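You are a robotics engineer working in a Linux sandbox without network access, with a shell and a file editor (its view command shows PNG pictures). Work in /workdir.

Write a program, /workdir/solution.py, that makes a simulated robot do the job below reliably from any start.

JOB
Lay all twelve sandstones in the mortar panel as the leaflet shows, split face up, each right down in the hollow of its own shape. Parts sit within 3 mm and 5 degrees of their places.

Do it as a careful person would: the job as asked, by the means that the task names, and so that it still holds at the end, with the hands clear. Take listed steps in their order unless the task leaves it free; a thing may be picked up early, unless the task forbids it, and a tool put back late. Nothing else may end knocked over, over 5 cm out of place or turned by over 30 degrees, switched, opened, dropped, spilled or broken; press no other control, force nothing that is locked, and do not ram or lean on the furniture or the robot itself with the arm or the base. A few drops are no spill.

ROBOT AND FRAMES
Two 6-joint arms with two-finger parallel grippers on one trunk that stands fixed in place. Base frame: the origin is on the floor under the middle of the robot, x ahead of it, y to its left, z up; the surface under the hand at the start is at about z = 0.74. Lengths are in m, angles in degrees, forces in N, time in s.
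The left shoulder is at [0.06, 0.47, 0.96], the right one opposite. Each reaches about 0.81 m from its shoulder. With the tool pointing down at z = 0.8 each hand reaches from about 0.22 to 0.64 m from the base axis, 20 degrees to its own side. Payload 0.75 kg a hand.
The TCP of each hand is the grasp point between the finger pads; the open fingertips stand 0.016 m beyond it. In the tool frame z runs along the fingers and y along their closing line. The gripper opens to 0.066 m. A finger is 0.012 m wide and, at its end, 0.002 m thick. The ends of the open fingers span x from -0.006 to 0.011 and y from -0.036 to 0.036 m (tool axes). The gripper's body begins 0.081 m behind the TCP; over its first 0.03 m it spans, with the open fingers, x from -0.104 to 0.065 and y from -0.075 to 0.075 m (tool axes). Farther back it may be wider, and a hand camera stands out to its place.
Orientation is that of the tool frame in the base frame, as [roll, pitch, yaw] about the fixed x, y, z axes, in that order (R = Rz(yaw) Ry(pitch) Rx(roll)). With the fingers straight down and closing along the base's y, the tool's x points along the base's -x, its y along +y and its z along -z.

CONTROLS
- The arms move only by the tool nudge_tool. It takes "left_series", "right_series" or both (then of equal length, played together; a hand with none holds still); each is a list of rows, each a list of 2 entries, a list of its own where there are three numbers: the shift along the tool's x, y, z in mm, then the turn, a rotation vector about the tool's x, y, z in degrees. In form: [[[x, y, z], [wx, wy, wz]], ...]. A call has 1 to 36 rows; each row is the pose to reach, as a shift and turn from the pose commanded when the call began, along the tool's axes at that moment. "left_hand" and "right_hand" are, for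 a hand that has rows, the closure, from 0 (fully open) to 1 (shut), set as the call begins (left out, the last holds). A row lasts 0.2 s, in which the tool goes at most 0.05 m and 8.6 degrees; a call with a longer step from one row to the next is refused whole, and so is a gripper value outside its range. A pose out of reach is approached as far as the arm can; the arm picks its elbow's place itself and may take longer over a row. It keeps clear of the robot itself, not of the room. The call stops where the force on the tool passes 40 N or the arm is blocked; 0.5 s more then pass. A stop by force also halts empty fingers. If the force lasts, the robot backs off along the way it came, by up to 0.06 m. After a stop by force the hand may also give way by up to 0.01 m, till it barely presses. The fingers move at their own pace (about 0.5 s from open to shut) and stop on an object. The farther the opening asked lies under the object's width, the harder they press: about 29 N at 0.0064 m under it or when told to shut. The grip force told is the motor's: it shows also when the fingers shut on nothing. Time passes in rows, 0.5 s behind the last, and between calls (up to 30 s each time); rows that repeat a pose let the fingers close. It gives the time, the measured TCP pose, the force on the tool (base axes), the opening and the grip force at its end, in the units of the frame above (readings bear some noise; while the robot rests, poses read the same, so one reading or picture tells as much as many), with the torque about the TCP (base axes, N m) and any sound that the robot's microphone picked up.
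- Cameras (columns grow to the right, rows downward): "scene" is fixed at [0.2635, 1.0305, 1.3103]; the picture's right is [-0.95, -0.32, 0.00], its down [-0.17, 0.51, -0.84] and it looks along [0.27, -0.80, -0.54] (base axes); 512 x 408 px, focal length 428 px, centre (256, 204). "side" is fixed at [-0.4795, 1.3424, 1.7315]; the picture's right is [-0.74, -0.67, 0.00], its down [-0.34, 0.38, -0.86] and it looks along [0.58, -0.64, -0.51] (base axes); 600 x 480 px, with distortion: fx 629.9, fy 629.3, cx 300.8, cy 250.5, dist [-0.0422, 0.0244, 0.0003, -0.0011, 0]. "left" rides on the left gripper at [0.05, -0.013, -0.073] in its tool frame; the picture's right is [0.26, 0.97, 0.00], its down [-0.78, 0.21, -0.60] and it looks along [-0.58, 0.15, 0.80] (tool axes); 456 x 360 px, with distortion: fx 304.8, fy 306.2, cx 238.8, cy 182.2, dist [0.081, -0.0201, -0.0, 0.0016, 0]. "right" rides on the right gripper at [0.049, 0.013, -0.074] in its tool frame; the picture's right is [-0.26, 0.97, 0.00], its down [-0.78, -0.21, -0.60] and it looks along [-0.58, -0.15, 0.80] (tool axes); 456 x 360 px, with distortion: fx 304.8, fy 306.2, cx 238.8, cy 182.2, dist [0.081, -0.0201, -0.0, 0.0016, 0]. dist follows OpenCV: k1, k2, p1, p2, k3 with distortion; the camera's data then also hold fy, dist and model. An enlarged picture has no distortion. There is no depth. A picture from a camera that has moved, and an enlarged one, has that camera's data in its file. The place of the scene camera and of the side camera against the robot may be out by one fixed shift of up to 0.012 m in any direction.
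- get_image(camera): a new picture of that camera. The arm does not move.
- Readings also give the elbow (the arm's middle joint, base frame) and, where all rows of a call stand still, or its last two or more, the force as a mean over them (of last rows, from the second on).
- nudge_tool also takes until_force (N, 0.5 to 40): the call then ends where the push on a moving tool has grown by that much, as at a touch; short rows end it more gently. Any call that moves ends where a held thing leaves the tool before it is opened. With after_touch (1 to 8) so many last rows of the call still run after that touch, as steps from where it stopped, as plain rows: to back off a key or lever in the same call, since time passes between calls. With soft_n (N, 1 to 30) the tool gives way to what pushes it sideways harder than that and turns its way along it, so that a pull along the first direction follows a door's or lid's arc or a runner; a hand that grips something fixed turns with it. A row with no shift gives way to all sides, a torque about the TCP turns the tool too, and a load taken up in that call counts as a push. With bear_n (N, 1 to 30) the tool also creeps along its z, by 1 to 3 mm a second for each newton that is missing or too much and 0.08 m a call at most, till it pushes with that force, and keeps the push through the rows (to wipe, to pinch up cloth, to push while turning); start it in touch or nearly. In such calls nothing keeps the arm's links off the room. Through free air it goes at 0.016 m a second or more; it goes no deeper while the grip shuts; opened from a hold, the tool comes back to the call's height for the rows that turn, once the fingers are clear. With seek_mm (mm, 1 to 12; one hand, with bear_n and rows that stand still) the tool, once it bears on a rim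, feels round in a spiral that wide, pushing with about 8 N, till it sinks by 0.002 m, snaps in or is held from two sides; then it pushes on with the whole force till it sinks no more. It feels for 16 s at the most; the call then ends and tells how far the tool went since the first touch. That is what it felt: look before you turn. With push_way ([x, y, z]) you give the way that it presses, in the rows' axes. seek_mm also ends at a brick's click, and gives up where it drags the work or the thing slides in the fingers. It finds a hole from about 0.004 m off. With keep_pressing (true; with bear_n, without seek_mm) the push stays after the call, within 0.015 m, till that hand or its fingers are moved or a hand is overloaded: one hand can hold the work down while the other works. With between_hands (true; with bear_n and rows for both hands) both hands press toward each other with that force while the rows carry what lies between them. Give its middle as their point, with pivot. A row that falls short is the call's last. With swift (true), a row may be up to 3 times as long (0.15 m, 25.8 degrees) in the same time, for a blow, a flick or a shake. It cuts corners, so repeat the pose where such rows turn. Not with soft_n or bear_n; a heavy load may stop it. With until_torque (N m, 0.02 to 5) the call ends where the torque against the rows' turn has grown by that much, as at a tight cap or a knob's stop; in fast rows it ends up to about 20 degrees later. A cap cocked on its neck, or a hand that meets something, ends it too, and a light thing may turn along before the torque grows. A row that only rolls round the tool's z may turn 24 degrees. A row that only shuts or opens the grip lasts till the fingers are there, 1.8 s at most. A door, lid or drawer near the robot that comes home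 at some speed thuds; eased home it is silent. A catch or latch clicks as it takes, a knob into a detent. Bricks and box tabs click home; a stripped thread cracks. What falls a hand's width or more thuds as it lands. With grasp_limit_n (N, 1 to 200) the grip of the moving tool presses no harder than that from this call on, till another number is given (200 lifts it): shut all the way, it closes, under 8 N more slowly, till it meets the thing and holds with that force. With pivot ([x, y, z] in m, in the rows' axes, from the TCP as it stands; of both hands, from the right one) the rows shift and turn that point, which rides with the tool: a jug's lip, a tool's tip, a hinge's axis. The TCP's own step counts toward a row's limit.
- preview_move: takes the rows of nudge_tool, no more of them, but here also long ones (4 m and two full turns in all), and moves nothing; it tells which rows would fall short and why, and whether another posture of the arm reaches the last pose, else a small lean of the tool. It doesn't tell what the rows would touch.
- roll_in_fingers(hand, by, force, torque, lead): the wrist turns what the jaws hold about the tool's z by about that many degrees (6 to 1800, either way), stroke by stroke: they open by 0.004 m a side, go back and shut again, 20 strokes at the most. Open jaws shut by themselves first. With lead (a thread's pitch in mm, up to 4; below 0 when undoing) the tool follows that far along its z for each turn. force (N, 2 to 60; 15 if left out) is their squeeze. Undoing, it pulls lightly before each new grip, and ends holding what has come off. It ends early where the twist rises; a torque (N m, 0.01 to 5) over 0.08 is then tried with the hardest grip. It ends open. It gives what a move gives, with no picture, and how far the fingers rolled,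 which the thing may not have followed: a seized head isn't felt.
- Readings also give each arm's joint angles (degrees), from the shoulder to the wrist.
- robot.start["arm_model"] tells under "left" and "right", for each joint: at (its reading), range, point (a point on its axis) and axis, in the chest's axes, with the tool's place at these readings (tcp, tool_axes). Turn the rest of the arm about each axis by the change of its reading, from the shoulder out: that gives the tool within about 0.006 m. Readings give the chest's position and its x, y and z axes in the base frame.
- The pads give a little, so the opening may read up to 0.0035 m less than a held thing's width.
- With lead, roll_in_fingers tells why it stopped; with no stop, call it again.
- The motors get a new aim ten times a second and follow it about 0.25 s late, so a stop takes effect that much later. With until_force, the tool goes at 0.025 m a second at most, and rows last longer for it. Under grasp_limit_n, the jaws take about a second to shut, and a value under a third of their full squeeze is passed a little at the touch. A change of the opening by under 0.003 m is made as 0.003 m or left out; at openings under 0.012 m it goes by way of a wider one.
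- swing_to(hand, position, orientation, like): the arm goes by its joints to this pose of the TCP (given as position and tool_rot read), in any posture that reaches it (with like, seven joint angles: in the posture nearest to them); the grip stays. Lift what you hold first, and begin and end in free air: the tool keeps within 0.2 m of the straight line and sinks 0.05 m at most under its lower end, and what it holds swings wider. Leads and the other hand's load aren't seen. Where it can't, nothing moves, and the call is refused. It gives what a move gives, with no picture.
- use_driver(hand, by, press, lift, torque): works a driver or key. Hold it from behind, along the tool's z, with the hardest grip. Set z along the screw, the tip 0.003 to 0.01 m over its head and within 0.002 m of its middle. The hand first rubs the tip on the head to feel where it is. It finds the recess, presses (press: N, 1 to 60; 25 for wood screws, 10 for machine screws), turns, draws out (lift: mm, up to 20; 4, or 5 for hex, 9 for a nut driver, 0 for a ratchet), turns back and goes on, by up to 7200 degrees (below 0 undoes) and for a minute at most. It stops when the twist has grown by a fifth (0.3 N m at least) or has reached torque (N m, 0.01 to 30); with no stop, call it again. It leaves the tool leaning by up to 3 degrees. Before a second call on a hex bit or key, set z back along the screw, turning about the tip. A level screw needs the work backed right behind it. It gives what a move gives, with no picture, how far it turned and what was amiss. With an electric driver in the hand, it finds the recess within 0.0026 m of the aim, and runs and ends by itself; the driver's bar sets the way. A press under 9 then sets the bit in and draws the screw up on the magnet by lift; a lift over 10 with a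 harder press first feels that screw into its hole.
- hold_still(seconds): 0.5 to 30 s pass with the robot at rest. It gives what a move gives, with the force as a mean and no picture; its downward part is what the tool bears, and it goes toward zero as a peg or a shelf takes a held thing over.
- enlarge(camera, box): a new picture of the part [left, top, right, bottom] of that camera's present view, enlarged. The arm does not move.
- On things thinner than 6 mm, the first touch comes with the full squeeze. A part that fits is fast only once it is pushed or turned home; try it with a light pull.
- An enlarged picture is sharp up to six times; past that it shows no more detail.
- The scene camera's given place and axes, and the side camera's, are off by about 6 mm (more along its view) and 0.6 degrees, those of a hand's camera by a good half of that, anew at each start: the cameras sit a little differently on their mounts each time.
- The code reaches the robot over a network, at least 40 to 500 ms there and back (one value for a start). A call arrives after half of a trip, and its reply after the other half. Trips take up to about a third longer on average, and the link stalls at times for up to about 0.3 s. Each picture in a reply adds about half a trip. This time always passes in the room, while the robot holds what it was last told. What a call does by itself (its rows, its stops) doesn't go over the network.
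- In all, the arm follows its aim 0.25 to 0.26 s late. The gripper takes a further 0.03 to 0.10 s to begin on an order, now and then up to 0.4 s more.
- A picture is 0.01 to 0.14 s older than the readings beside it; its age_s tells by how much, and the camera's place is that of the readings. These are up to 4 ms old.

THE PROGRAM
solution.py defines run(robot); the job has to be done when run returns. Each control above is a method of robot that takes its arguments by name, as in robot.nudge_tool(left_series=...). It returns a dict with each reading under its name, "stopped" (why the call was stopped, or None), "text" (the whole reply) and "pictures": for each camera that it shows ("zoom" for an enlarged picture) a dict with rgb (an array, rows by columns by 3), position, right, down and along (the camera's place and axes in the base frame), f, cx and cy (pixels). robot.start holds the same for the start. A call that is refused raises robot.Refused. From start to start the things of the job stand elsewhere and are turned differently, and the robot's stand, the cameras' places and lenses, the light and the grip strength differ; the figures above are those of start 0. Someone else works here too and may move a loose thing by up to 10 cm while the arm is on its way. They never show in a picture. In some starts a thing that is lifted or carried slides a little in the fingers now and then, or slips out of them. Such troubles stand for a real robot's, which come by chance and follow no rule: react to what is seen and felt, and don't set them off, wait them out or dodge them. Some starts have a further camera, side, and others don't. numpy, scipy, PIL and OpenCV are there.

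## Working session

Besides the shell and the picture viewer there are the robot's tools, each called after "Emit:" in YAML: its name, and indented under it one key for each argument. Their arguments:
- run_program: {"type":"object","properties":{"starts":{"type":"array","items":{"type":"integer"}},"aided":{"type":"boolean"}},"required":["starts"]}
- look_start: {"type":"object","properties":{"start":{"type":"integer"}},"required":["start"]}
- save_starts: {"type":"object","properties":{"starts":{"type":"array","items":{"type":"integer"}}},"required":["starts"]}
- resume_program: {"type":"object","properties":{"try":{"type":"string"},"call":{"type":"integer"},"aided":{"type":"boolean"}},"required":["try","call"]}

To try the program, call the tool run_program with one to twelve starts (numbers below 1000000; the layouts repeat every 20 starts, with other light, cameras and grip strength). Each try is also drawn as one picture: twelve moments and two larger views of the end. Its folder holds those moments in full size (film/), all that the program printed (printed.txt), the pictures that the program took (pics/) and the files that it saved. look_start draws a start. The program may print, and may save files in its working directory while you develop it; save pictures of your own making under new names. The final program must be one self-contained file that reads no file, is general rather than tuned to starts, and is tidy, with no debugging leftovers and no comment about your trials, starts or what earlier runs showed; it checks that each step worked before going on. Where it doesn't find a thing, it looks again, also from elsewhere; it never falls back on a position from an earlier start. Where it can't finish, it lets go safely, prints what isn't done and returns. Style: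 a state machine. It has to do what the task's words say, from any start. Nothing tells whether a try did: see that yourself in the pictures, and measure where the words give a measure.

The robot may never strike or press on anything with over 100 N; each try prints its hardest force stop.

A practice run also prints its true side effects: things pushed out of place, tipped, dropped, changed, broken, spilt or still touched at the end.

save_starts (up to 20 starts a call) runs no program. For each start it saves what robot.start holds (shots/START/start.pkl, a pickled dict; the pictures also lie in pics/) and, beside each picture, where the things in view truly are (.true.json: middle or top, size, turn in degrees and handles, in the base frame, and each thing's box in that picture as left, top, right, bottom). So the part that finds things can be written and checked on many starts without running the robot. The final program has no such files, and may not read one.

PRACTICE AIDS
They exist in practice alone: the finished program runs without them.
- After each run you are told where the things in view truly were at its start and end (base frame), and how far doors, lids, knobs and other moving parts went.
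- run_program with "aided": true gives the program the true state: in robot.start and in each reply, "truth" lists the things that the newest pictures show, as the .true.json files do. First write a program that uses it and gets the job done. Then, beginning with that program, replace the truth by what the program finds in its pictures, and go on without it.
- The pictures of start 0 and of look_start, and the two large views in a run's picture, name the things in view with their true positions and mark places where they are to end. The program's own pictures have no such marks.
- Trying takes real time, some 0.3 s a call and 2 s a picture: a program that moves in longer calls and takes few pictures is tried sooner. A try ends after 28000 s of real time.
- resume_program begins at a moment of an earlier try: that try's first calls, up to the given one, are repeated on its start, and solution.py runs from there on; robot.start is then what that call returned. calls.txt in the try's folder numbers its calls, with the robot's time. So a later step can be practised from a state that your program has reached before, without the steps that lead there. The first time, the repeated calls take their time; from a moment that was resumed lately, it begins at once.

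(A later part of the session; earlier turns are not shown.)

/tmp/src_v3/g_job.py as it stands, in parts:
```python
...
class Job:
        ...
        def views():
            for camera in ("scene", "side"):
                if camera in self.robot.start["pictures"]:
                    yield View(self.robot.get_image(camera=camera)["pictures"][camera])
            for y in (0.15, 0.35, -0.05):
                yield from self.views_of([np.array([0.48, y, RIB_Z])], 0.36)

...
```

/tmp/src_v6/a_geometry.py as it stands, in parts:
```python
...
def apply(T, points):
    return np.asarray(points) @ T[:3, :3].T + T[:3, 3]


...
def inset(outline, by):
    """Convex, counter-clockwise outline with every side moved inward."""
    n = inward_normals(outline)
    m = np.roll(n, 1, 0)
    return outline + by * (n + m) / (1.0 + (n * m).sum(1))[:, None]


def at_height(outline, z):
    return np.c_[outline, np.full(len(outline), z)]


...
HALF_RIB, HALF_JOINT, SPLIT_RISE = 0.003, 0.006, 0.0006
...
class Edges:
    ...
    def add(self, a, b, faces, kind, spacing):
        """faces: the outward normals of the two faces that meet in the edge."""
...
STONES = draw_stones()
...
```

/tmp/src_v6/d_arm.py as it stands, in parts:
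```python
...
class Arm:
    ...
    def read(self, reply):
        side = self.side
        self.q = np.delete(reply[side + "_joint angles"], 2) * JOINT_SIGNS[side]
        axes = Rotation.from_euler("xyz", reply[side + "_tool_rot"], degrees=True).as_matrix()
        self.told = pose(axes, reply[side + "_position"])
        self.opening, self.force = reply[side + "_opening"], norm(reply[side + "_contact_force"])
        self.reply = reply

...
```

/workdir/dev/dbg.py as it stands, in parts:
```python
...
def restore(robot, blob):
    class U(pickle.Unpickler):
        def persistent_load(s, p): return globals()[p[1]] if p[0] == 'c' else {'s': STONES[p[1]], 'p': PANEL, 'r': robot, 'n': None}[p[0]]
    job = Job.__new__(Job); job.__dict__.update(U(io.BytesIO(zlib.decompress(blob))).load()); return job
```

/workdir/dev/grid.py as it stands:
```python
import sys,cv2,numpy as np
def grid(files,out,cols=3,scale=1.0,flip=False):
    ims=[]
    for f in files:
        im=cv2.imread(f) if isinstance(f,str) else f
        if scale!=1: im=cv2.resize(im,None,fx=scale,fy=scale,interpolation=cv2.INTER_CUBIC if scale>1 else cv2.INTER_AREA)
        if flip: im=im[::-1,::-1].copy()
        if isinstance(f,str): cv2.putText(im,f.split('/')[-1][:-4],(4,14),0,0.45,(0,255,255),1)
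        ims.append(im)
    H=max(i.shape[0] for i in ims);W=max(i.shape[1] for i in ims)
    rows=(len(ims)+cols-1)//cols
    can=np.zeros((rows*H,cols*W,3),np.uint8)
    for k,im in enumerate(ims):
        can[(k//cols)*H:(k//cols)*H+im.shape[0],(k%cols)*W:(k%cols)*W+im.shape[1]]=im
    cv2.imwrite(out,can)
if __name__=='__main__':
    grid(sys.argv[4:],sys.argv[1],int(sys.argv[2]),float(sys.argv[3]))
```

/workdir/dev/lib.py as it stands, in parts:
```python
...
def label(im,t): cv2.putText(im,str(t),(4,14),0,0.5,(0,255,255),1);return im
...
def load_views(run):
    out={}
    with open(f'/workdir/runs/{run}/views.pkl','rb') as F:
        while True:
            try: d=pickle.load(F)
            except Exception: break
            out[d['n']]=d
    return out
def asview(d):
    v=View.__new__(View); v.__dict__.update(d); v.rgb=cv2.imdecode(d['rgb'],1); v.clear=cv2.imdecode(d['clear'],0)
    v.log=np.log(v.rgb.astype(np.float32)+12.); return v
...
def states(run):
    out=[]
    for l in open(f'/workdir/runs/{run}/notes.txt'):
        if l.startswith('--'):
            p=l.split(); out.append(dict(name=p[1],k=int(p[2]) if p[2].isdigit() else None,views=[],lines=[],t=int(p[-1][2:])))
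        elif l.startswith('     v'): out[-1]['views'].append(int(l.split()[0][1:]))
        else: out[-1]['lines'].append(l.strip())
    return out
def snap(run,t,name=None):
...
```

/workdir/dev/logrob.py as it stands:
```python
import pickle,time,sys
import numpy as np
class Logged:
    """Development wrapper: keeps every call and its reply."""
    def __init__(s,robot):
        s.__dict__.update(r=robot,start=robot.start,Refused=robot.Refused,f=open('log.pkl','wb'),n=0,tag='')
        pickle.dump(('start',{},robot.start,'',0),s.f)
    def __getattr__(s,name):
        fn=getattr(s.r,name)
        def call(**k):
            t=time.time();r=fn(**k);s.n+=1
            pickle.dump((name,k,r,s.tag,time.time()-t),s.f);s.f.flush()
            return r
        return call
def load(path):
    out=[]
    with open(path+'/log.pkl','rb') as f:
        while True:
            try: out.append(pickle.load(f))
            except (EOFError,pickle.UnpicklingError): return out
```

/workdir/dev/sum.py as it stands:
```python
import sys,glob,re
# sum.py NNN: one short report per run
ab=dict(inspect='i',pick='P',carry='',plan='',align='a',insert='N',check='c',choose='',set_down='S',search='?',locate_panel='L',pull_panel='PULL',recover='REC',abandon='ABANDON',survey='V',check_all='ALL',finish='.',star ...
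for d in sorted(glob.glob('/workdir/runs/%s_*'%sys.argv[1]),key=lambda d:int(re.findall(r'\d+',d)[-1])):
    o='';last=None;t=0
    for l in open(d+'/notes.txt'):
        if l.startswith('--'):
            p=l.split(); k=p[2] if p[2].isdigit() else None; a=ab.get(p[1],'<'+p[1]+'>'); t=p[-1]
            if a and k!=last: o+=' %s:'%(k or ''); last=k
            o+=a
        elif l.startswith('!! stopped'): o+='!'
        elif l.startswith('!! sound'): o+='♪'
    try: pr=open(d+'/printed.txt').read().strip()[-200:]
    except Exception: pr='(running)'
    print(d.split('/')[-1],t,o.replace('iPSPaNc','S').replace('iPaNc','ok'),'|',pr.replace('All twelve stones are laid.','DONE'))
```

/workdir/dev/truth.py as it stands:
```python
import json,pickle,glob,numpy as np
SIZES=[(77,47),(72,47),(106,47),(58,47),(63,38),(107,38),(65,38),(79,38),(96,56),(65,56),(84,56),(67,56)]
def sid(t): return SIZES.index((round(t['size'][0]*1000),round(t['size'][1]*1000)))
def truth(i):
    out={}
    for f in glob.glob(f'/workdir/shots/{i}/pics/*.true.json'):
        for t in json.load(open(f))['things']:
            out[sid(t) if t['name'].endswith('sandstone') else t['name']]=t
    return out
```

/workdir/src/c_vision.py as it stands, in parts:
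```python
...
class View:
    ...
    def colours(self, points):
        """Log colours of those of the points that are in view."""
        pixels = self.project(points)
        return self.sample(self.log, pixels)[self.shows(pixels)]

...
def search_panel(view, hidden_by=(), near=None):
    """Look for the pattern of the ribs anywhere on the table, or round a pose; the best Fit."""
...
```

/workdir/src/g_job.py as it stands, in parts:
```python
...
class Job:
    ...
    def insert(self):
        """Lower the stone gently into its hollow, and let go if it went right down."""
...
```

Emit:
run_program:
  starts: [51]

```text
start 51: the program ran to its end; ended at 3554 s after 1416 calls; force stops 0; side effects: none; picture: runs/027_start51/film.png
truly, at the start (base frame, m): mortar panel middle [0.475, 0.21, 0.753], turned -5.0 degrees; orange sandstone middle [0.413, -0.19, 0.764], turned -177.0 degrees; cream sandstone middle [0.536, 0.57, 0.764], turned 86.0 degrees; brown sandstone middle [0.651, -0.264, 0.765], turned 128.0 degrees; yellow sandstone middle [0.654, 0.587, 0.764], turned -109.0 degrees; beige sandstone middle [0.51, -0.266, 0.764], turned -165.0 degrees; red sandstone middle [0.517, -0.091, 0.765], turned -90.0 degrees; yellow sandstone middle [0.408, 0.56, 0.764], turned -168.0 degrees; cream sandstone middle [0.622, 0.471, 0.764], turned 159.0 degrees; brown sandstone middle [0.628, -0.075, 0.765], turned 28.0 degrees; yellow sandstone middle [0.374, 0.472, 0.761], turned -16.0 degrees; beige sandstone middle [0.486, 0.418, 0.764], turned -144.0 degrees; orange sandstone middle [0.425, -0.096, 0.765], turned -92.0 degrees; second stone board middle [0.52, -0.153, 0.746], turned -87.0 degrees; teal t-shirt middle [0.445,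 -0.448, 0.762], its own corners (two of the hem, then the upper outer ends) [[0.468, -0.499, 0.743], [0.439, -0.444, 0.742], [0.507, -0.416, 0.741], [0.33, -0.492, 0.741]], the middle of its top edge [0.41, -0.403, 0.742], 22% lying open
truly, at the end (base frame, m): mortar panel middle [0.475, 0.21, 0.753], turned -5.0 degrees; orange sandstone middle [0.363, 0.166, 0.765], turned -5.0 degrees; cream sandstone middle [0.442, 0.158, 0.765], turned -5.0 degrees; brown sandstone middle [0.514, 0.153, 0.766], turned -5.0 degrees; yellow sandstone middle [0.591, 0.144, 0.765], turned -5.0 degrees; beige sandstone middle [0.353, 0.226, 0.765], turned -5.0 degrees; red sandstone middle [0.435, 0.219, 0.766], turned -6.0 degrees; yellow sandstone middle [0.521, 0.211, 0.765], turned -3.0 degrees; cream sandstone middle [0.591, 0.203, 0.765], turned -5.0 degrees; brown sandstone middle [0.362, 0.281, 0.766], turned -5.0 degrees; yellow sandstone middle [0.439, 0.273, 0.765], turned -5.0 degrees; beige sandstone middle [0.526, 0.265, 0.765], turned -5.0 degrees; orange sandstone middle [0.607, 0.256, 0.766], turned -5.0 degrees; teal t-shirt middle [0.445, -0.448, 0.762], its own corners (two of the hem, then the upper outer ends) [[0.468, -0.499, 0.743], [0.439, -0.444, 0.742], [0.507, -0.416, 0.741], [0.33, -0.492, 0.741]], the middle of its top edge [0.41, -0.403, 0.742], 22% lying open; first stone board middle [0.535, 0.507, 0.746], turned -91.0 degrees; second stone board middle [0.52, -0.153, 0.746], turned -87.0 degrees
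The cream stone (row 2, place 4) has slipped out of the fingers; looking for it.
All twelve stones are laid.
```

```bash
cd /workdir; python dev/sum.py 027; grep -n -E "^-- (inspect|plan|search|survey|abandon|second|pick) (6|$| )|found 6|found 1 |found 11|found.* (40|41|39|42)[0-9]\.[0-9]* +5[56]" runs/027_start51/notes.txt | cut -c1-130 | head -120
```

```text
027_start51 t=3549 FCV 0:iPi?iPSok 1:?V???V?Vok 2:ok 3:ok 4:iPSok 5:iPSok 6:iPaaNc 7:iP!REC????V?V?V?ABANDON 8:iPSok 9:?V?V??V??ABANDON 10:iPiPaaNci???PSiPaNaNaNaaNaaaNaaNaaaNaSiPaNSiPaNaNaaNaNaNaaNaaNaaNSViPaNaNaNaaNaNaaNaaaNaaNSiPaNaNaNaN 11:iPSok<second_round>V 7:??V??PaNc 9:ok 10:okALL :. | The cream stone (row 2, place 4) has slipped out of the fingers; looking for it.
DONE
28:-- survey  left t=87
138:   found 6 0.62 [650.8 583.8 755.3] yaw -106 tilt 9
186:   found 6 0.65 [415.9 557.2 750.8] yaw -168 tilt 0
189:   found 1 0.50 [381.3 467.1 745.1] yaw -17 tilt 11
194:   found 1 0.68 [382.7 466.7 747.7] yaw -17 tilt 12
378:-- inspect 6 left t=1132
381:   found 6 0.73 [416.3 558.5 751.6] yaw -168 tilt 1
382:-- plan 6 left t=1145
383:-- pick 6 left t=1145
436:   found 11 0.53 [661.2 581.9 748.4] yaw -109 tilt 0
459:   found 11 0.66 [661.5 580.9 749.2] yaw -109 tilt 0
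477:   found 11 0.69 [661.6 579.8 750. ] yaw -109 tilt 0
495:   found 11 0.55 [659.8 580.  752.1] yaw -109 tilt 0
565:   found 11 0.79 [661.5 578.9 751.3] yaw -110 tilt 4
582:   found 11 0.52 [663.2 581.1 748. ] yaw -109 tilt 5
603:   found 11 0.67 [663.1 580.5 749.5] yaw -109 tilt 3
920:   found 11 0.70 [659.9 580.2 751.7] yaw -109 tilt 0
1068:   found 11 0.63 [659.7 580.6 750.9] yaw -109 tilt 0
1089:   found 11 0.72 [486.5 697.8 738.9] yaw 90 tilt 0
```

```bash
cd /workdir; sed -n 20,60p runs/027_start51/notes.txt | cut -c1-170; ls dev; cat dev/lib.py
```

```text
     v15 call 37
     v16 call 39
     v17 call 41
     v18 call 43
   misfit [0.5 0.5 0.7 0.3 0.4 0.3 0.6 0.2 0.5 0.7 0.5 0.6 0.5 0.4 1.3 0.9 0.6 0.7]
    left 9 [ 4.2 -0.1 13.8] [-0.2  0.   0.1 -0.6 -2.4  2.5] [-0.1 -0.1  0.  -0.8  0.3 -7.2]
    right 9 [ 2.8  0.8 13.2] [ 0.2  0.3 -0.1 -2.6  0.6  2.1] [-0.2  0.1  0.  -1.8 -1.4 -5. ]
   panel at [479.1 206.  766. ] -5.890979842796183
-- survey  left t=87
     v19 call 45
     v20 call 47
     v21 call 49
     v22 call 51
     v23 call 53
     v24 call 55
     v25 call 57
     v26 call 59
     v27 call 62
     v28 call 64
     v29 call 66
     v30 call 68
   found 4 0.84 [ 511.4 -271.   754.3] yaw -166 tilt 1
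   found 8 0.82 [ 417.6 -193.2  751.4] yaw -178 tilt 2
   found 2 0.78 [493.3 412.5 751.2] yaw -144 tilt 1
   found 0 0.75 [626.  -83.4 750.5] yaw 27 tilt 2
   found 10 0.74 [ 649.4 -272.8  750.1] yaw 128 tilt 0
   found 3 0.73 [ 426.8 -103.5  752.6] yaw -93 tilt 0
   found 5 0.73 [519.1 -97.7 751.5] yaw -91 tilt 2
-- choose  right t=155
-- inspect 0 right t=155
     v31 call 70
     v32 call 72
   found 0 0.89 [626.2 -83.  749.4] yaw 27 tilt 2
-- plan 0 right t=175
-- pick 0 right t=175
   grip right p30 a0 h17 cost 1.6 fetch 0.066 [35.3 63.5 43.2 -3.4 43.   9.4]
     v33 call 75
   pre 0.09 0.08 50 col 8.2 [ 0.1 -0.1 -1.3  1.9 -3.4  0.7]
-- inspect 0 right t=181
     v34 call 78
     v35 call 80
__pycache__
brief.sh
dbg.py
e1.py
e2.py
e3.py
e4.py
e5.py
ed.py
fake.py
fitpanel0.py
grid.py
judge.py
kin.py
lib.py
logrob.py
mk.sh
mkcases.py
mkworlds.py
mont.py
moves.py
only.py
p2.py
p3.py
p4.py
p5.py
p6.py
p7.py
phead.py
probe_lib.py
reach.py
resume.py
section.py
sh.py
smoke.py
sum.py
t_34.py
t_band.py
t_basin.py
t_cal.py
t_col.py
t_f.py
t_finger.py
t_fit.py
t_goal.py
t_green.py
t_hold.py
t_insp.py
t_insp2.py
t_lay27.py
t_leaf.py
t_mask.py
t_misc.py
t_moved.py
t_old.py
t_panel.py
t_plan.py
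t_ps.py
t_pull.py
t_pull2.py
t_pull3.py
t_push.py
t_reach2.py
t_rec.py
t_relax.py
t_scene.py
t_search.py
t_sep.py
t_spot28.py
t_spots.py
truth.py
import glob
for _f in sorted(glob.glob("/workdir/src/*.py"))+["/workdir/dev/dbg.py"]: exec(compile(open(_f).read(),_f,"exec"))
import sys; sys.path.insert(0,'/workdir/dev')
from logrob import load
from truth import truth,sid
from grid import grid
np.set_printoptions(suppress=True,linewidth=200,precision=2)
def told_tool(r,side): return pose(Rotation.from_euler('xyz',r[side+'_tool_rot'],degrees=True).as_matrix(),r[side+'_position'])
def drawfit(im,view,body,T,col=(0,255,0)):
    for u in view.project(apply(T,body.edges.points)):
        if abs(u).max()<1e4: cv2.circle(im,(int(u[0]*16),int(u[1]*16)),10,col,-1,cv2.LINE_AA,4)
    return im
def drawsupport(im,fit,k=0):
    o=0
    for i,s in enumerate(fit.searches):
        if i==k:
            for u,w in zip(s.view.project(apply(fit.pose_in(s.view),s.points)),fit.supports[o:o+s.count]):
                cv2.circle(im,(int(u[0]*16),int(u[1]*16)),16,(0,int(255*min(1,w*1.3)),int(255*(1-w))),-1,cv2.LINE_AA,4)
        o+=s.count
    return im
import pickle
def keeps(d): return pickle.load(open(f'/workdir/runs/{d}/keep.pkl','rb'))
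def mkview(d):
    v=View.__new__(View);v.rgb=d['rgb'];v.log=np.log(v.rgb.astype(np.float32)+12);v.f=d['f'];v.centre=d['centre'];v.camera=d['camera'];v.told=d['told'];v.clear=np.ones(v.rgb.shape[:2],np.uint8);v.d=d;return v
def bright(rgb,g=.7): return np.uint8(255*(rgb[...,::-1]/255.)**g).copy()
def mm(T): t=pose_twist(T);return np.r_[np.degrees(t[:3]),t[3:]*1000]
def label(im,t): cv2.putText(im,str(t),(4,14),0,0.5,(0,255,255),1);return im
import re
class _A: pass
def load_views(run):
    out={}
    with open(f'/workdir/runs/{run}/views.pkl','rb') as F:
        while True:
            try: d=pickle.load(F)
            except Exception: break
            out[d['n']]=d
    return out
def asview(d):
    v=View.__new__(View); v.__dict__.update(d); v.rgb=cv2.imdecode(d['rgb'],1); v.clear=cv2.imdecode(d['clear'],0)
    v.log=np.log(v.rgb.astype(np.float32)+12.); return v
def nums(s): return np.array([float(x) for x in re.findall(r'-?\d+\.?\d*(?:e-?\d+)?',s)])
def from_mm(v): return twist_pose(np.r_[np.radians(v[:3]),np.array(v[3:])/1000])
def states(run):
    out=[]
    for l in open(f'/workdir/runs/{run}/notes.txt'):
        if l.startswith('--'):
            p=l.split(); out.append(dict(name=p[1],k=int(p[2]) if p[2].isdigit() else None,views=[],lines=[],t=int(p[-1][2:])))
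        elif l.startswith('     v'): out[-1]['views'].append(int(l.split()[0][1:]))
        else: out[-1]['lines'].append(l.strip())
    return out
def snap(run,t,name=None):
    S=[]
    with open(f'/workdir/runs/{run}/snaps.pkl','rb') as F:
        while True:
            try: S.append(pickle.load(F))
            except EOFError: break
    n,st,tt,blob=min((s for s in S if name in(None,s[1])),key=lambda s:abs(s[2]-t))
    return restore(None,blob)
```

```bash
cd /workdir; cat > dev/vs.py <<'E'
import sys; sys.path.insert(0,'/workdir/dev')
from lib import *
V=load_views(sys.argv[1]); ims=[]
for a in sys.argv[2:]:
    v=asview(V[int(a)]); im=cv2.resize(v.rgb[...,::-1].copy(),(640,506),interpolation=cv2.INTER_AREA); ims.append(label(im,'v'+a)); print(a,v.side,v.grey,v.rgb.shape,round(v.grain,3))
n=3 if len(ims)>4 else 2
while len(ims)%n: ims.append(np.zeros_like(ims[0]))
cv2.imwrite('/workdir/view/sh.jpg',np.vstack([np.hstack(ims[i:i+n]) for i in range(0,len(ims),n)]),[1,92])
E
python dev/vs.py 027_start51 21 22 23 24 25 26; sed -n 1,14p src/c_vision.py; cat dev/t_col.py | head -40
```

```text
21 left [5.58 5.54 5.4 ] (360, 456, 3) 0.022
22 left [5.58 5.54 5.4 ] (360, 456, 3) 0.028
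23 left [5.58 5.54 5.4 ] (360, 456, 3) 0.013
24 left [5.58 5.54 5.4 ] (360, 456, 3) 0.019
25 left [5.58 5.54 5.4 ] (360, 456, 3) 0.012
26 left [5.58 5.54 5.4 ] (360, 456, 3) 0.011
# ---------------------------------------------------------------------------------------------
# Pictures, and fitting a drawing to them
# ---------------------------------------------------------------------------------------------

class View:
    """An undistorted picture with the pose of its camera."""

    def __init__(self, picture):
        self.rgb = np.asarray(picture["rgb"])
        self.log = np.log(self.rgb.astype(np.float32) + 12.0)
        self.f = float(picture["f"])
        self.centre = np.array([picture["cx"], picture["cy"]], float)
        axes = np.c_[picture["right"], picture["down"], picture["along"]]
        self.told = pose(Rotation.from_matrix(axes).as_matrix(), picture["position"])
from fake import *
C={};TR={};Zs=[]
for s in range(10):
    P,V,tr=survey(f'008_start{s}');tp=tr['mortar panel'];D=P@inv(flat(*tp['centre'][:2],RIB_Z,tp['yaw']));TR[s]={}
    for k,st in enumerate(STONES):
        c=apply(D,tr[k]['centre']);W=[v for v in V if v.tag!='cal' and v.shows(v.project(c[None]),10)[0] and norm(v.eye-c)<.48]
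        if not W: print('unseen',s,k);continue
        F=[fit_stone(st,W,flat(c[0],c[1],c[2]-st.height/2,tr[k]['yaw']+y+yaw_of(D)),tilts=tr[k]['tilt']>0) for y in(0,180)]
        f=max(F,key=lambda f:f.score);TR[s][k]=f.pose
        if tr[k]['tilt']>0 or f.score<.6: print(s,k,'n',len(W),'%.2f/%.2f'%(F[0].score,F[1].score),'tilt',tr[k]['tilt'],round(tilt_of(f.pose)),((apply(f.pose,Z*st.height/2)-c)*1000).round(0))
        else: Zs.append((k,f.pose[2,3]-tr[k]['foot_top_z'][0],F[0].score,F[1].score))
        for v in W:
            t=tint(v,apply(f.pose,st.face))
            if t is not None: C.setdefault(st.colour,[]).append(np.r_[t,np.median(v.colours(apply(f.pose,st.face)),0).mean()-v.grey.mean()])
    for v in V:
        if v.tag=='survey':
            for n,pts in(('wood',lattice((.24,0,.74),(.3,.3,.7401),.02)),('floor',apply(P,np.concatenate([apply(st.seat,st.face*[1,1,0]) for st in STONES])))):
                t=tint(v,pts)
                if t is not None: C.setdefault(n,[]).append(np.r_[t,np.median(v.colours(pts),0).mean()-v.grey.mean()])
pickle.dump(TR,open('/workdir/view/tr.pkl','wb'))
for c,x in C.items(): x=np.array(x);print(c,len(x),np.median(x,0),x.std(0),np.percentile(x,3,0),np.percentile(x,97,0))
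Zs=np.array(Zs)
for k in range(12): z=Zs[Zs[:,0]==k];print(k,len(z),'%.1f %.1f'%(np.median(z[:,1])*1000,z[:,1].std()*1000),z[:,2:].mean(0),(z[:,2]-z[:,3]).min().round(2))
```

View /workdir/view/sh.jpg

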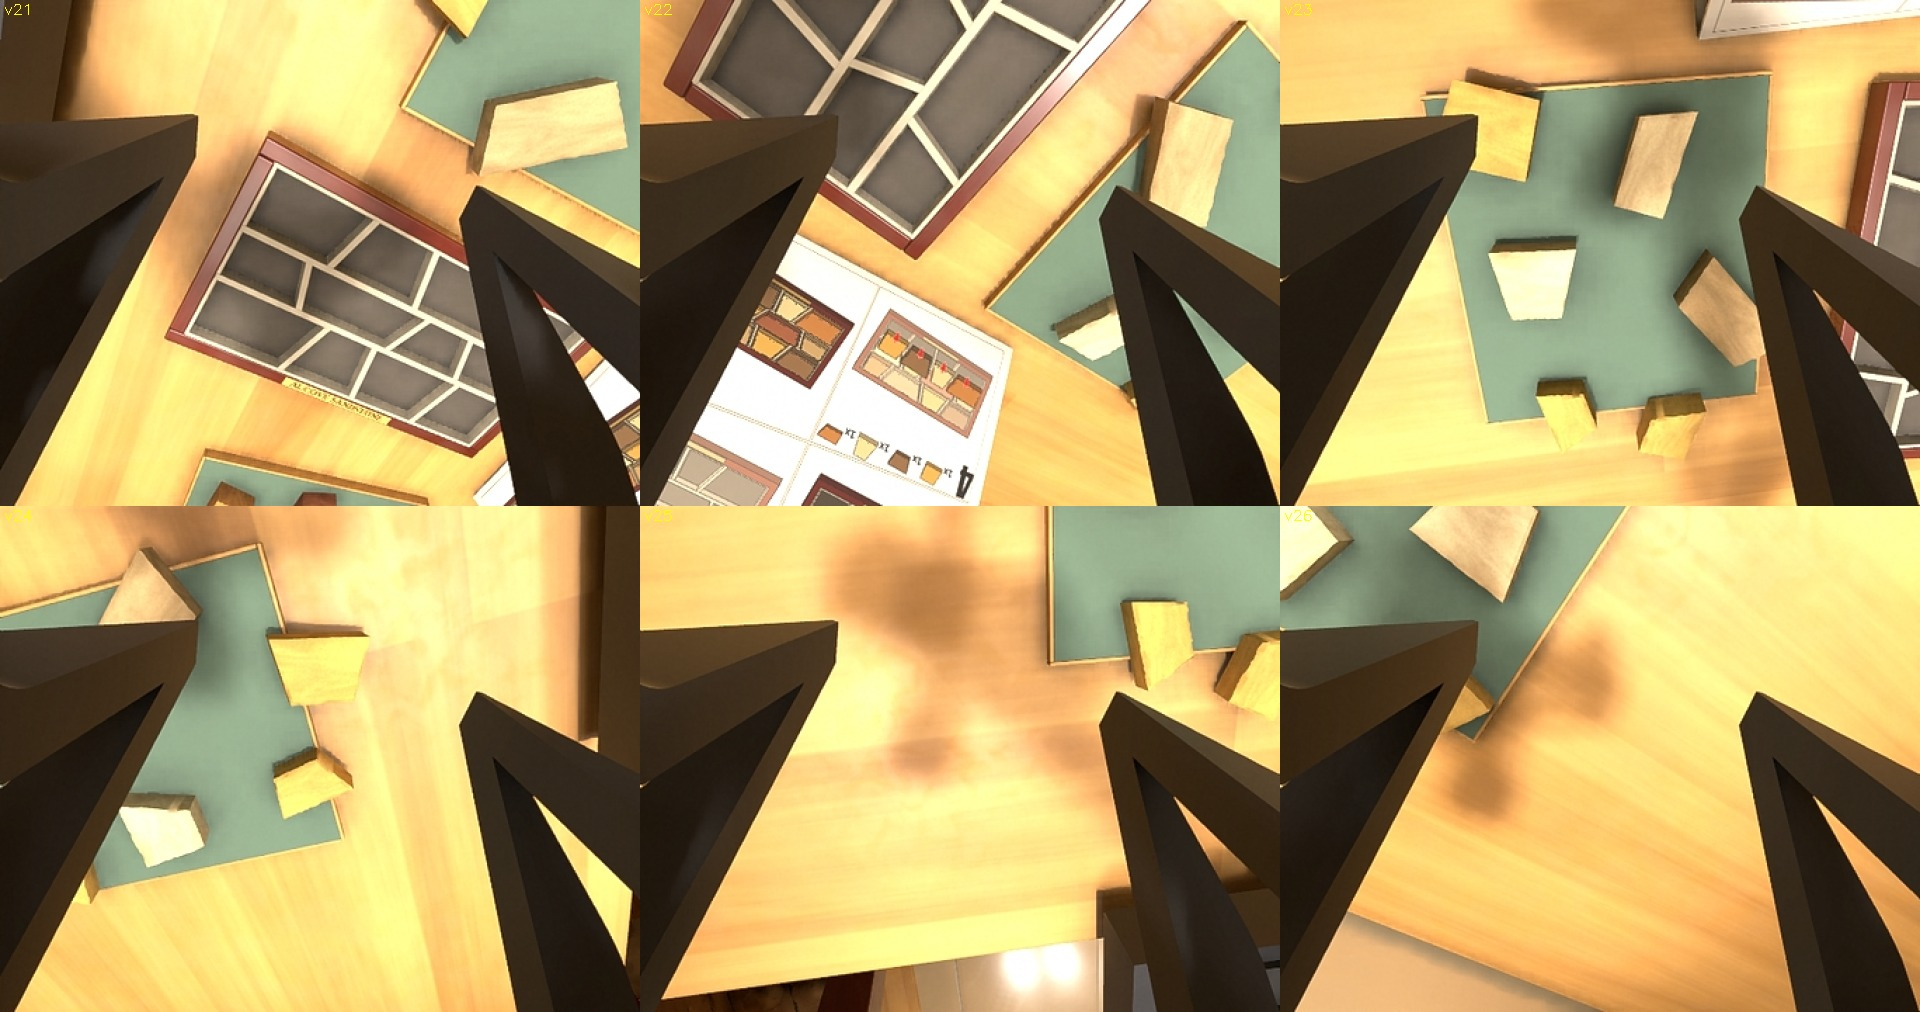

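```bash
cd /workdir; cat > dev/t_exp.py <<'E'
import sys,os; sys.path.insert(0,'/workdir/dev')
from lib import *
seen=set()
for r in sorted(os.listdir('/workdir/runs'),reverse=True):
    s=r.split('start')[1]
    if s in seen or not os.path.exists(f'/workdir/runs/{r}/views.pkl') or not os.path.exists(f'/workdir/runs/{r}/snaps.pkl'): continue
    V=load_views(r); g={}
    for d in V.values():
        if d.get('grey') is not None: g[d['side']]=d['grey']
    if len(g)<2 or len(V)<60: continue
    seen.add(s); print(r,len(V),*[(np.exp(g[k])-12).round(0) for k in ('left','right')])
E
python dev/t_exp.py; ls shots | wc -l; ls shots/0; du -sh runs; df -h . | tail -1
```

```text
027_start51 412 [254. 244. 210.] [169. 147. 123.]
025_start88 160 [205. 161. 126.] [203. 177. 146.]
025_start67 152 [193. 161. 126.] [193. 167. 136.]
025_start55 148 [183. 156. 123.] [189. 162. 131.]
025_start54 221 [196. 166. 134.] [177. 149. 120.]
025_start53 166 [185. 162. 129.] [239. 209. 169.]
025_start45 154 [156. 132. 108.] [170. 156. 133.]
025_start43 162 [155. 134. 112.] [190. 167. 140.]
025_start42 162 [171. 156. 128.] [181. 153. 118.]
025_start41 181 [204. 177. 140.] [166. 148. 120.]
025_start40 162 [201. 180. 148.] [209. 182. 144.]
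025_start37 151 [198. 169. 136.] [204. 178. 139.]
025_start36 172 [156. 132. 105.] [169. 144. 113.]
023_start68 108 [164. 139. 111.] [189. 162. 131.]
022_start52 194 [210. 186. 153.] [218. 194. 162.]
022_start47 175 [222. 172. 129.] [180. 156. 125.]
022_start46 155 [206. 177. 143.] [176. 154. 125.]
022_start44 155 [176. 152. 122.] [168. 146. 117.]
022_start39 168 [233. 202. 157.] [213. 187. 147.]
022_start35 154 [201. 177. 150.] [134. 140. 132.]
022_start31 166 [160. 138. 114.] [191. 168. 139.]
022_start30 169 [168. 141. 113.] [144. 126. 102.]
022_start29 151 [152. 126. 104.] [173. 153. 129.]
021_start48 172 [179. 152. 123.] [183. 167. 135.]
021_start38 155 [170. 146. 119.] [169. 148. 119.]
021_start34 184 [188. 159. 131.] [212. 176. 141.]
021_start32 152 [224. 188. 153.] [208. 183. 153.]
021_start28 353 [153. 129. 102.] [175. 150. 123.]
021_start27 257 [171. 150. 121.] [202. 176. 141.]
021_start25 166 [203. 163. 130.] [192. 161. 130.]
021_start24 173 [193. 165. 132.] [217. 202. 170.]
017_start33 166 [149. 136. 116.] [186. 165. 142.]
017_start26 149 [166. 140. 115.] [206. 177. 145.]
017_start23 161 [153. 130. 105.] [169. 153. 128.]
017_start22 151 [184. 156. 125.] [177. 154. 124.]
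017_start21 188 [176. 146. 115.] [182. 155. 125.]
017_start20 169 [203. 184. 156.] [210. 195. 168.]
017_start15 155 [178. 158. 137.] [201. 185. 163.]
015_start9 143 [189. 170. 139.] [200. 172. 143.]
015_start19 165 [212. 176. 146.] [198. 177. 149.]
015_start18 152 [181. 159. 131.] [144. 127. 105.]
015_start17 150 [192. 161. 129.] [175. 150. 122.]
015_start16 168 [190. 164. 134.] [191. 171. 146.]
015_start12 151 [175. 148. 116.] [179. 158. 129.]
015_start11 180 [217. 182. 143.] [222. 196. 160.]
20
pics
start.pkl
52G	runs
/dev/vda        252G   55G   28G  67% /
```

Emit:
save_starts:
  starts: [200,201,202,203,204,205,206,207,208,209,210,211,212,213,214,215,216,217,218,219]

```text
shots/200: start.pkl, pics/000_scene.true.json, pics/000_right.true.json, pics/000_left.true.json, pics/000_side.true.json
shots/201: start.pkl, pics/000_scene.true.json, pics/000_right.true.json, pics/000_left.true.json, pics/000_side.true.json
shots/202: start.pkl, pics/000_scene.true.json, pics/000_right.true.json, pics/000_left.true.json, pics/000_side.true.json
shots/203: start.pkl, pics/000_scene.true.json, pics/000_right.true.json, pics/000_left.true.json, pics/000_side.true.json
shots/204: start.pkl, pics/000_scene.true.json, pics/000_right.true.json, pics/000_left.true.json, pics/000_side.true.json
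shots/205: start.pkl, pics/000_scene.true.json, pics/000_right.true.json, pics/000_left.true.json, pics/000_side.true.json
shots/206: start.pkl, pics/000_scene.true.json, pics/000_right.true.json, pics/000_left.true.json, pics/000_side.true.json
shots/207: start.pkl, pics/000_scene.true.json, pics/000_right.true.json, pics/000_left.true.json, pics/000_side.true.json
shots/208: start.pkl, pics/000_scene.true.json, pics/000_right.true.json, pics/000_left.true.json, pics/000_side.true.json
shots/209: start.pkl, pics/000_scene.true.json, pics/000_right.true.json, pics/000_left.true.json, pics/000_side.true.json
shots/210: start.pkl, pics/000_scene.true.json, pics/000_right.true.json, pics/000_left.true.json, pics/000_side.true.json
shots/211: start.pkl, pics/000_scene.true.json, pics/000_right.true.json, pics/000_left.true.json, pics/000_side.true.json
shots/212: start.pkl, pics/000_scene.true.json, pics/000_right.true.json, pics/000_left.true.json, pics/000_side.true.json
shots/213: start.pkl, pics/000_scene.true.json, pics/000_right.true.json, pics/000_left.true.json, pics/000_side.true.json
shots/214: start.pkl, pics/000_scene.true.json, pics/000_right.true.json, pics/000_left.true.json, pics/000_side.true.json
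shots/215: start.pkl, pics/000_scene.true.json, pics/000_right.true.json, pics/000_left.true.json, pics/000_side.true.json
shots/216: start.pkl, pics/000_scene.true.json, pics/000_right.true.json, pics/000_left.true.json, pics/000_side.true.json
shots/217: start.pkl, pics/000_scene.true.json, pics/000_right.true.json, pics/000_left.true.json, pics/000_side.true.json
shots/218: start.pkl, pics/000_scene.true.json, pics/000_right.true.json, pics/000_left.true.json, pics/000_side.true.json
shots/219: start.pkl, pics/000_scene.true.json, pics/000_right.true.json, pics/000_left.true.json, pics/000_side.true.json
```

```bash
cd /workdir; du -sh runs/027_start51/* runs/008_start0/* runs/026_start49/*; cat > dev/t_grey.py <<'E'
import sys,os; sys.path.insert(0,'/workdir/dev')
from lib import *
ribs=np.concatenate([at_height(inset(s.hollow,-HALF_RIB),0.0) for s in STONES])
floor=np.concatenate([apply(s.seat,s.face*[1,1,0])[:8] for s in STONES])
out={}
R=[r for r in sorted(os.listdir('/workdir/runs')) if r[:3] in ('021','022','025','027')]
for r in R[int(sys.argv[1])::2]:
    V=load_views(r); P=snap(r,0,'survey').table.panel; S=[s for s in states(r) if s['name']=='calibrate'][0]['views']
    for n in S:
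        v=asview(V[n]); f=search_panel(v,near=P)
        if f is not None and f.support>.45: out.setdefault((r,v.side),[]).append((v.colours(apply(f.pose,ribs)),v.colours(apply(f.pose,floor))))
pickle.dump(out,open('/tmp/grey%s.pkl'%sys.argv[1],'wb'))
E
(OMP_NUM_THREADS=1 python dev/t_grey.py 0 & OMP_NUM_THREADS=1 python dev/t_grey.py 1; wait); python - <<'E'
import pickle,numpy as np
np.set_printoptions(precision=3,suppress=True,linewidth=200)
D={**pickle.load(open('/tmp/grey0.pkl','rb')),**pickle.load(open('/tmp/grey1.pkl','rb'))}
A=[]
for k,x in sorted(D.items()):
    rb=np.concatenate([a for a,b in x]); fl=np.concatenate([b for a,b in x]); g=np.median(rb,0); f=np.median(fl,0)
    clip=(rb.max(1)>np.log(262)).mean()
    A.append(np.r_[g.mean(),-np.diff(g),-np.diff(f-g),(f-g).mean()]); print(k,len(rb),A[-1],'clip %.2f'%clip)
A=np.array(A); print(np.median(A,0),A.std(0))
E
```

```text
32K	runs/027_start51/calls.txt
18M	runs/027_start51/dbg
2.4M	runs/027_start51/film
1.2M	runs/027_start51/film.png
52K	runs/027_start51/notes.txt
89M	runs/027_start51/pics
4.0K	runs/027_start51/printed.txt
1.7G	runs/027_start51/snaps.pkl
108K	runs/027_start51/solution.py
86M	runs/027_start51/views.pkl
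4.0K	runs/008_start0/calls.txt
2.5M	runs/008_start0/film
1.2M	runs/008_start0/film.png
4.0K	runs/008_start0/notes.txt
9.1M	runs/008_start0/pics
0	runs/008_start0/printed.txt
44K	runs/008_start0/solution.py
23M	runs/008_start0/views.pkl
16K	runs/026_start49/calls.txt
2.6M	runs/026_start49/film
1.3M	runs/026_start49/film.png
34M	runs/026_start49/pics
4.0K	runs/026_start49/printed.txt
100K	runs/026_start49/solution.pyTraceback (most recent call last):
  File "<stdin>", line 3, in <module>
FileNotFoundError: [Errno 2] No such file or directory: '/tmp/grey0.pkl'
```

```bash
cd /workdir; free -g; ls /tmp/grey*; du -ch runs/*/snaps.pkl | tail -1; python - <<'E'
s=open('/workdir/dev/lib.py').read()
i=s.index('def snap(')
s=s[:i]+'''def snap(run,t,name=None):
    best=None
    with open(f'/workdir/runs/{run}/snaps.pkl','rb') as F:
        while True:
            try: s=pickle.load(F)
            except EOFError: break
            if name in(None,s[1]) and (best is None or abs(s[2]-t)<abs(best[2]-t)): best=s
            if best is not None and s[2]>t+abs(best[2]-t): break
    return restore(None,best[3])
'''
open('/workdir/dev/lib.py','w').write(s)
E
sed -i "s/^for r in R\[int(sys.argv\[1\])::2\]:/K=sys.argv[1]\nfor r in R[int(K)::2]:/" dev/t_grey.py; cat dev/t_grey.py | tail -8; head -20 dev/logrob.py dev/grid.py
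```

```text
               total        used        free      shared  buff/cache   available
Mem:               3           0           0           0           2           3
Swap:              0           0           0
/tmp/grey1.pkl
46G	total
R=[r for r in sorted(os.listdir('/workdir/runs')) if r[:3] in ('021','022','025','027')]
K=sys.argv[1]
for r in R[int(K)::2]:
    V=load_views(r); P=snap(r,0,'survey').table.panel; S=[s for s in states(r) if s['name']=='calibrate'][0]['views']
    for n in S:
        v=asview(V[n]); f=search_panel(v,near=P)
        if f is not None and f.support>.45: out.setdefault((r,v.side),[]).append((v.colours(apply(f.pose,ribs)),v.colours(apply(f.pose,floor))))
pickle.dump(out,open('/tmp/grey%s.pkl'%sys.argv[1],'wb'))
==> dev/logrob.py <==
import pickle,time,sys
import numpy as np
class Logged:
    """Development wrapper: keeps every call and its reply."""
    def __init__(s,robot):
        s.__dict__.update(r=robot,start=robot.start,Refused=robot.Refused,f=open('log.pkl','wb'),n=0,tag='')
        pickle.dump(('start',{},robot.start,'',0),s.f)
    def __getattr__(s,name):
        fn=getattr(s.r,name)
        def call(**k):
            t=time.time();r=fn(**k);s.n+=1
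            pickle.dump((name,k,r,s.tag,time.time()-t),s.f);s.f.flush()
            return r
        return call
def load(path):
    out=[]
    with open(path+'/log.pkl','rb') as f:
        while True:
            try: out.append(pickle.load(f))
            except (EOFError,pickle.UnpicklingError): return out

==> dev/grid.py <==
import sys,cv2,numpy as np
def grid(files,out,cols=3,scale=1.0,flip=False):
    ims=[]
    for f in files:
        im=cv2.imread(f) if isinstance(f,str) else f
        if scale!=1: im=cv2.resize(im,None,fx=scale,fy=scale,interpolation=cv2.INTER_CUBIC if scale>1 else cv2.INTER_AREA)
        if flip: im=im[::-1,::-1].copy()
        if isinstance(f,str): cv2.putText(im,f.split('/')[-1][:-4],(4,14),0,0.45,(0,255,255),1)
        ims.append(im)
    H=max(i.shape[0] for i in ims);W=max(i.shape[1] for i in ims)
    rows=(len(ims)+cols-1)//cols
    can=np.zeros((rows*H,cols*W,3),np.uint8)
    for k,im in enumerate(ims):
        can[(k//cols)*H:(k//cols)*H+im.shape[0],(k%cols)*W:(k%cols)*W+im.shape[1]]=im
    cv2.imwrite(out,can)
if __name__=='__main__':
    grid(sys.argv[4:],sys.argv[1],int(sys.argv[2]),float(sys.argv[3]))
```

```bash
cd /workdir; rm -f runs/00*/snaps.pkl runs/01*/snaps.pkl runs/020*/snaps.pkl; df -h . | tail -1; OMP_NUM_THREADS=1 python dev/t_grey.py 0; python - <<'E'
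import pickle,numpy as np
np.set_printoptions(precision=3,suppress=True,linewidth=200)
D={**pickle.load(open('/tmp/grey0.pkl','rb')),**pickle.load(open('/tmp/grey1.pkl','rb'))}
A=[]
for k,x in sorted(D.items()):
    rb=np.concatenate([a for a,b in x]); fl=np.concatenate([b for a,b in x]); g=np.median(rb,0); f=np.median(fl,0)
    clip=(rb.max(1)>np.log(262)).mean()
    A.append(np.r_[g.mean(),-np.diff(g),-np.diff(f-g),(f-g).mean()]); print(k,len(rb),A[-1],'clip %.2f'%clip)
A=np.array(A); print(np.median(A,0),A.std(0))
E
```

```text
/dev/vda        252G   42G   40G  51% /
('021_start24', 'left') 357 [ 5.155  0.143  0.212  0.003 -0.01  -0.693] clip 0.00
('021_start24', 'right') 349 [ 5.336  0.065  0.162 -0.003 -0.012 -0.665] clip 0.00
('021_start25', 'left') 349 [ 5.163  0.205  0.21  -0.007 -0.02  -0.68 ] clip 0.00
('021_start25', 'right') 377 [ 5.144  0.165  0.198  0.017 -0.023 -0.672] clip 0.00
('021_start27', 'left') 343 [ 5.062  0.125  0.2   -0.001 -0.028 -0.657] clip 0.00
('021_start27', 'right') 385 [ 5.211  0.13   0.211  0.004 -0.02  -0.672] clip 0.00
('021_start28', 'left') 363 [ 4.927  0.159  0.217 -0.006 -0.037 -0.64 ] clip 0.00
('021_start28', 'right') 356 [ 5.075  0.142  0.188  0.008 -0.025 -0.694] clip 0.00
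('021_start32', 'left') 345 [ 5.294  0.168  0.193 -0.008 -0.01  -0.665] clip 0.01
('021_start32', 'right') 339 [ 5.258  0.117  0.167  0.007 -0.012 -0.692] clip 0.00
('021_start34', 'left') 361 [ 5.135  0.154  0.179  0.008 -0.019 -0.642] clip 0.00
('021_start34', 'right') 379 [ 5.228  0.175  0.207  0.016 -0.015 -0.672] clip 0.00
('021_start38', 'left') 359 [ 5.046  0.141  0.185  0.011 -0.015 -0.723] clip 0.00
('021_start38', 'right') 370 [ 5.049  0.127  0.2   -0.004 -0.047 -0.651] clip 0.00
('021_start48', 'left') 351 [ 5.087  0.153  0.197 -0.007 -0.02  -0.664] clip 0.00
('021_start48', 'right') 380 [ 5.151  0.083  0.199  0.002 -0.033 -0.71 ] clip 0.00
('022_start29', 'left') 343 [ 4.927  0.168  0.176 -0.01  -0.026 -0.634] clip 0.00
('022_start29', 'right') 416 [ 5.091  0.116  0.153  0.005 -0.033 -0.684] clip 0.00
('022_start30', 'left') 350 [ 5.02   0.162  0.202 -0.007 -0.042 -0.665] clip 0.00
('022_start30', 'right') 364 [ 4.905  0.127  0.184  0.012 -0.021 -0.64 ] clip 0.00
('022_start31', 'left') 348 [ 4.999  0.131  0.175 -0.012 -0.022 -0.639] clip 0.00
('022_start31', 'right') 369 [ 5.173  0.118  0.18   0.007 -0.011 -0.7  ] clip 0.00
('022_start35', 'left') 356 [ 5.23   0.121  0.151  0.005 -0.026 -0.672] clip 0.00
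('022_start35', 'right') 407 [ 4.992 -0.044  0.053 -0.003 -0.028 -0.65 ] clip 0.00
('022_start39', 'left') 372 [ 5.333  0.136  0.233  0.01  -0.017 -0.683] clip 0.12
('022_start39', 'right') 356 [ 5.258  0.125  0.224  0.015 -0.011 -0.679] clip 0.00
('022_start44', 'left') 361 [ 5.078  0.139  0.198 -0.001 -0.027 -0.701] clip 0.00
('022_start44', 'right') 359 [ 5.038  0.131  0.199  0.012 -0.028 -0.676] clip 0.00
('022_start46', 'left') 350 [ 5.222  0.146  0.199 -0.015 -0.013 -0.666] clip 0.00
('022_start46', 'right') 379 [ 5.088  0.119  0.198  0.01  -0.018 -0.658] clip 0.00
('022_start47', 'left') 345 [ 5.207  0.239  0.264  0.01  -0.013 -0.654] clip 0.08
('022_start47', 'right') 388 [ 5.1    0.136  0.205  0.009 -0.028 -0.693] clip 0.00
('022_start52', 'left') 345 [ 5.272  0.116  0.186 -0.005 -0.017 -0.648] clip 0.00
('022_start52', 'right') 336 [ 5.308  0.114  0.169  0.005 -0.01  -0.674] clip 0.00
('022_start68', 'left') 365 [ 5.003  0.146  0.211  0.002 -0.031 -0.656] clip 0.00
('022_start68', 'right') 357 [ 5.141  0.146  0.193  0.006 -0.02  -0.7  ] clip 0.00
('025_start36', 'left') 360 [ 4.949  0.155  0.208 -0.005 -0.031 -0.665] clip 0.00
('025_start36', 'right') 403 [ 5.025  0.153  0.218  0.016 -0.03  -0.662] clip 0.00
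('025_start37', 'left') 359 [ 5.18   0.15   0.201 -0.001 -0.011 -0.642] clip 0.00
('025_start37', 'right') 405 [ 5.213  0.128  0.232  0.005 -0.018 -0.673] clip 0.00
('025_start40', 'left') 349 [ 5.232  0.106  0.183 -0.008 -0.017 -0.644] clip 0.00
('025_start40', 'right') 373 [ 5.238  0.129  0.221  0.006 -0.01  -0.657] clip 0.00
('025_start41', 'left') 341 [ 5.203  0.134  0.214  0.    -0.02  -0.678] clip 0.00
('025_start41', 'right') 414 [ 5.046  0.109  0.195 -0.003 -0.02  -0.66 ] clip 0.00
('025_start42', 'left') 351 [ 5.085  0.094  0.17  -0.015 -0.024 -0.676] clip 0.00
('025_start42', 'right') 407 [ 5.077  0.156  0.241  0.011 -0.037 -0.678] clip 0.00
('025_start43', 'left') 355 [ 4.974  0.136  0.163 -0.019 -0.016 -0.663] clip 0.00
('025_start43', 'right') 361 [ 5.174  0.123  0.164 -0.007 -0.022 -0.694] clip 0.00
('025_start45', 'left') 347 [ 4.962  0.157  0.178 -0.021 -0.029 -0.627] clip 0.00
('025_start45', 'right') 370 [ 5.1    0.08   0.147  0.01  -0.027 -0.654] clip 0.00
('025_start53', 'left') 358 [ 5.131  0.125  0.206 -0.    -0.036 -0.684] clip 0.00
('025_start53', 'right') 384 [ 5.373  0.128  0.199  0.013 -0.021 -0.705] clip 0.22
('025_start54', 'left') 368 [ 5.166  0.156  0.2    0.001 -0.018 -0.679] clip 0.00
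('025_start54', 'right') 392 [ 5.069  0.157  0.198 -0.002 -0.015 -0.66 ] clip 0.00
('025_start55', 'left') 348 [ 5.102  0.147  0.216 -0.013 -0.038 -0.622] clip 0.00
('025_start55', 'right') 403 [ 5.141  0.144  0.194  0.012 -0.023 -0.68 ] clip 0.00
('025_start67', 'left') 367 [ 5.133  0.167  0.23   0.005 -0.027 -0.657] clip 0.00
('025_start67', 'right') 391 [ 5.17   0.133  0.19   0.008 -0.014 -0.668] clip 0.00
('025_start88', 'left') 340 [ 5.152  0.228  0.228  0.001 -0.025 -0.66 ] clip 0.02
('025_start88', 'right') 345 [ 5.224  0.132  0.178  0.012 -0.02  -0.678] clip 0.00
('027_start51', 'left') 359 [ 5.51   0.039  0.139  0.068 -0.003 -0.654] clip 0.54
('027_start51', 'right') 363 [ 5.057  0.13   0.167  0.009 -0.019 -0.69 ] clip 0.00
[ 5.138  0.135  0.198  0.004 -0.02  -0.667] [0.117 0.039 0.03  0.012 0.009 0.021]
```

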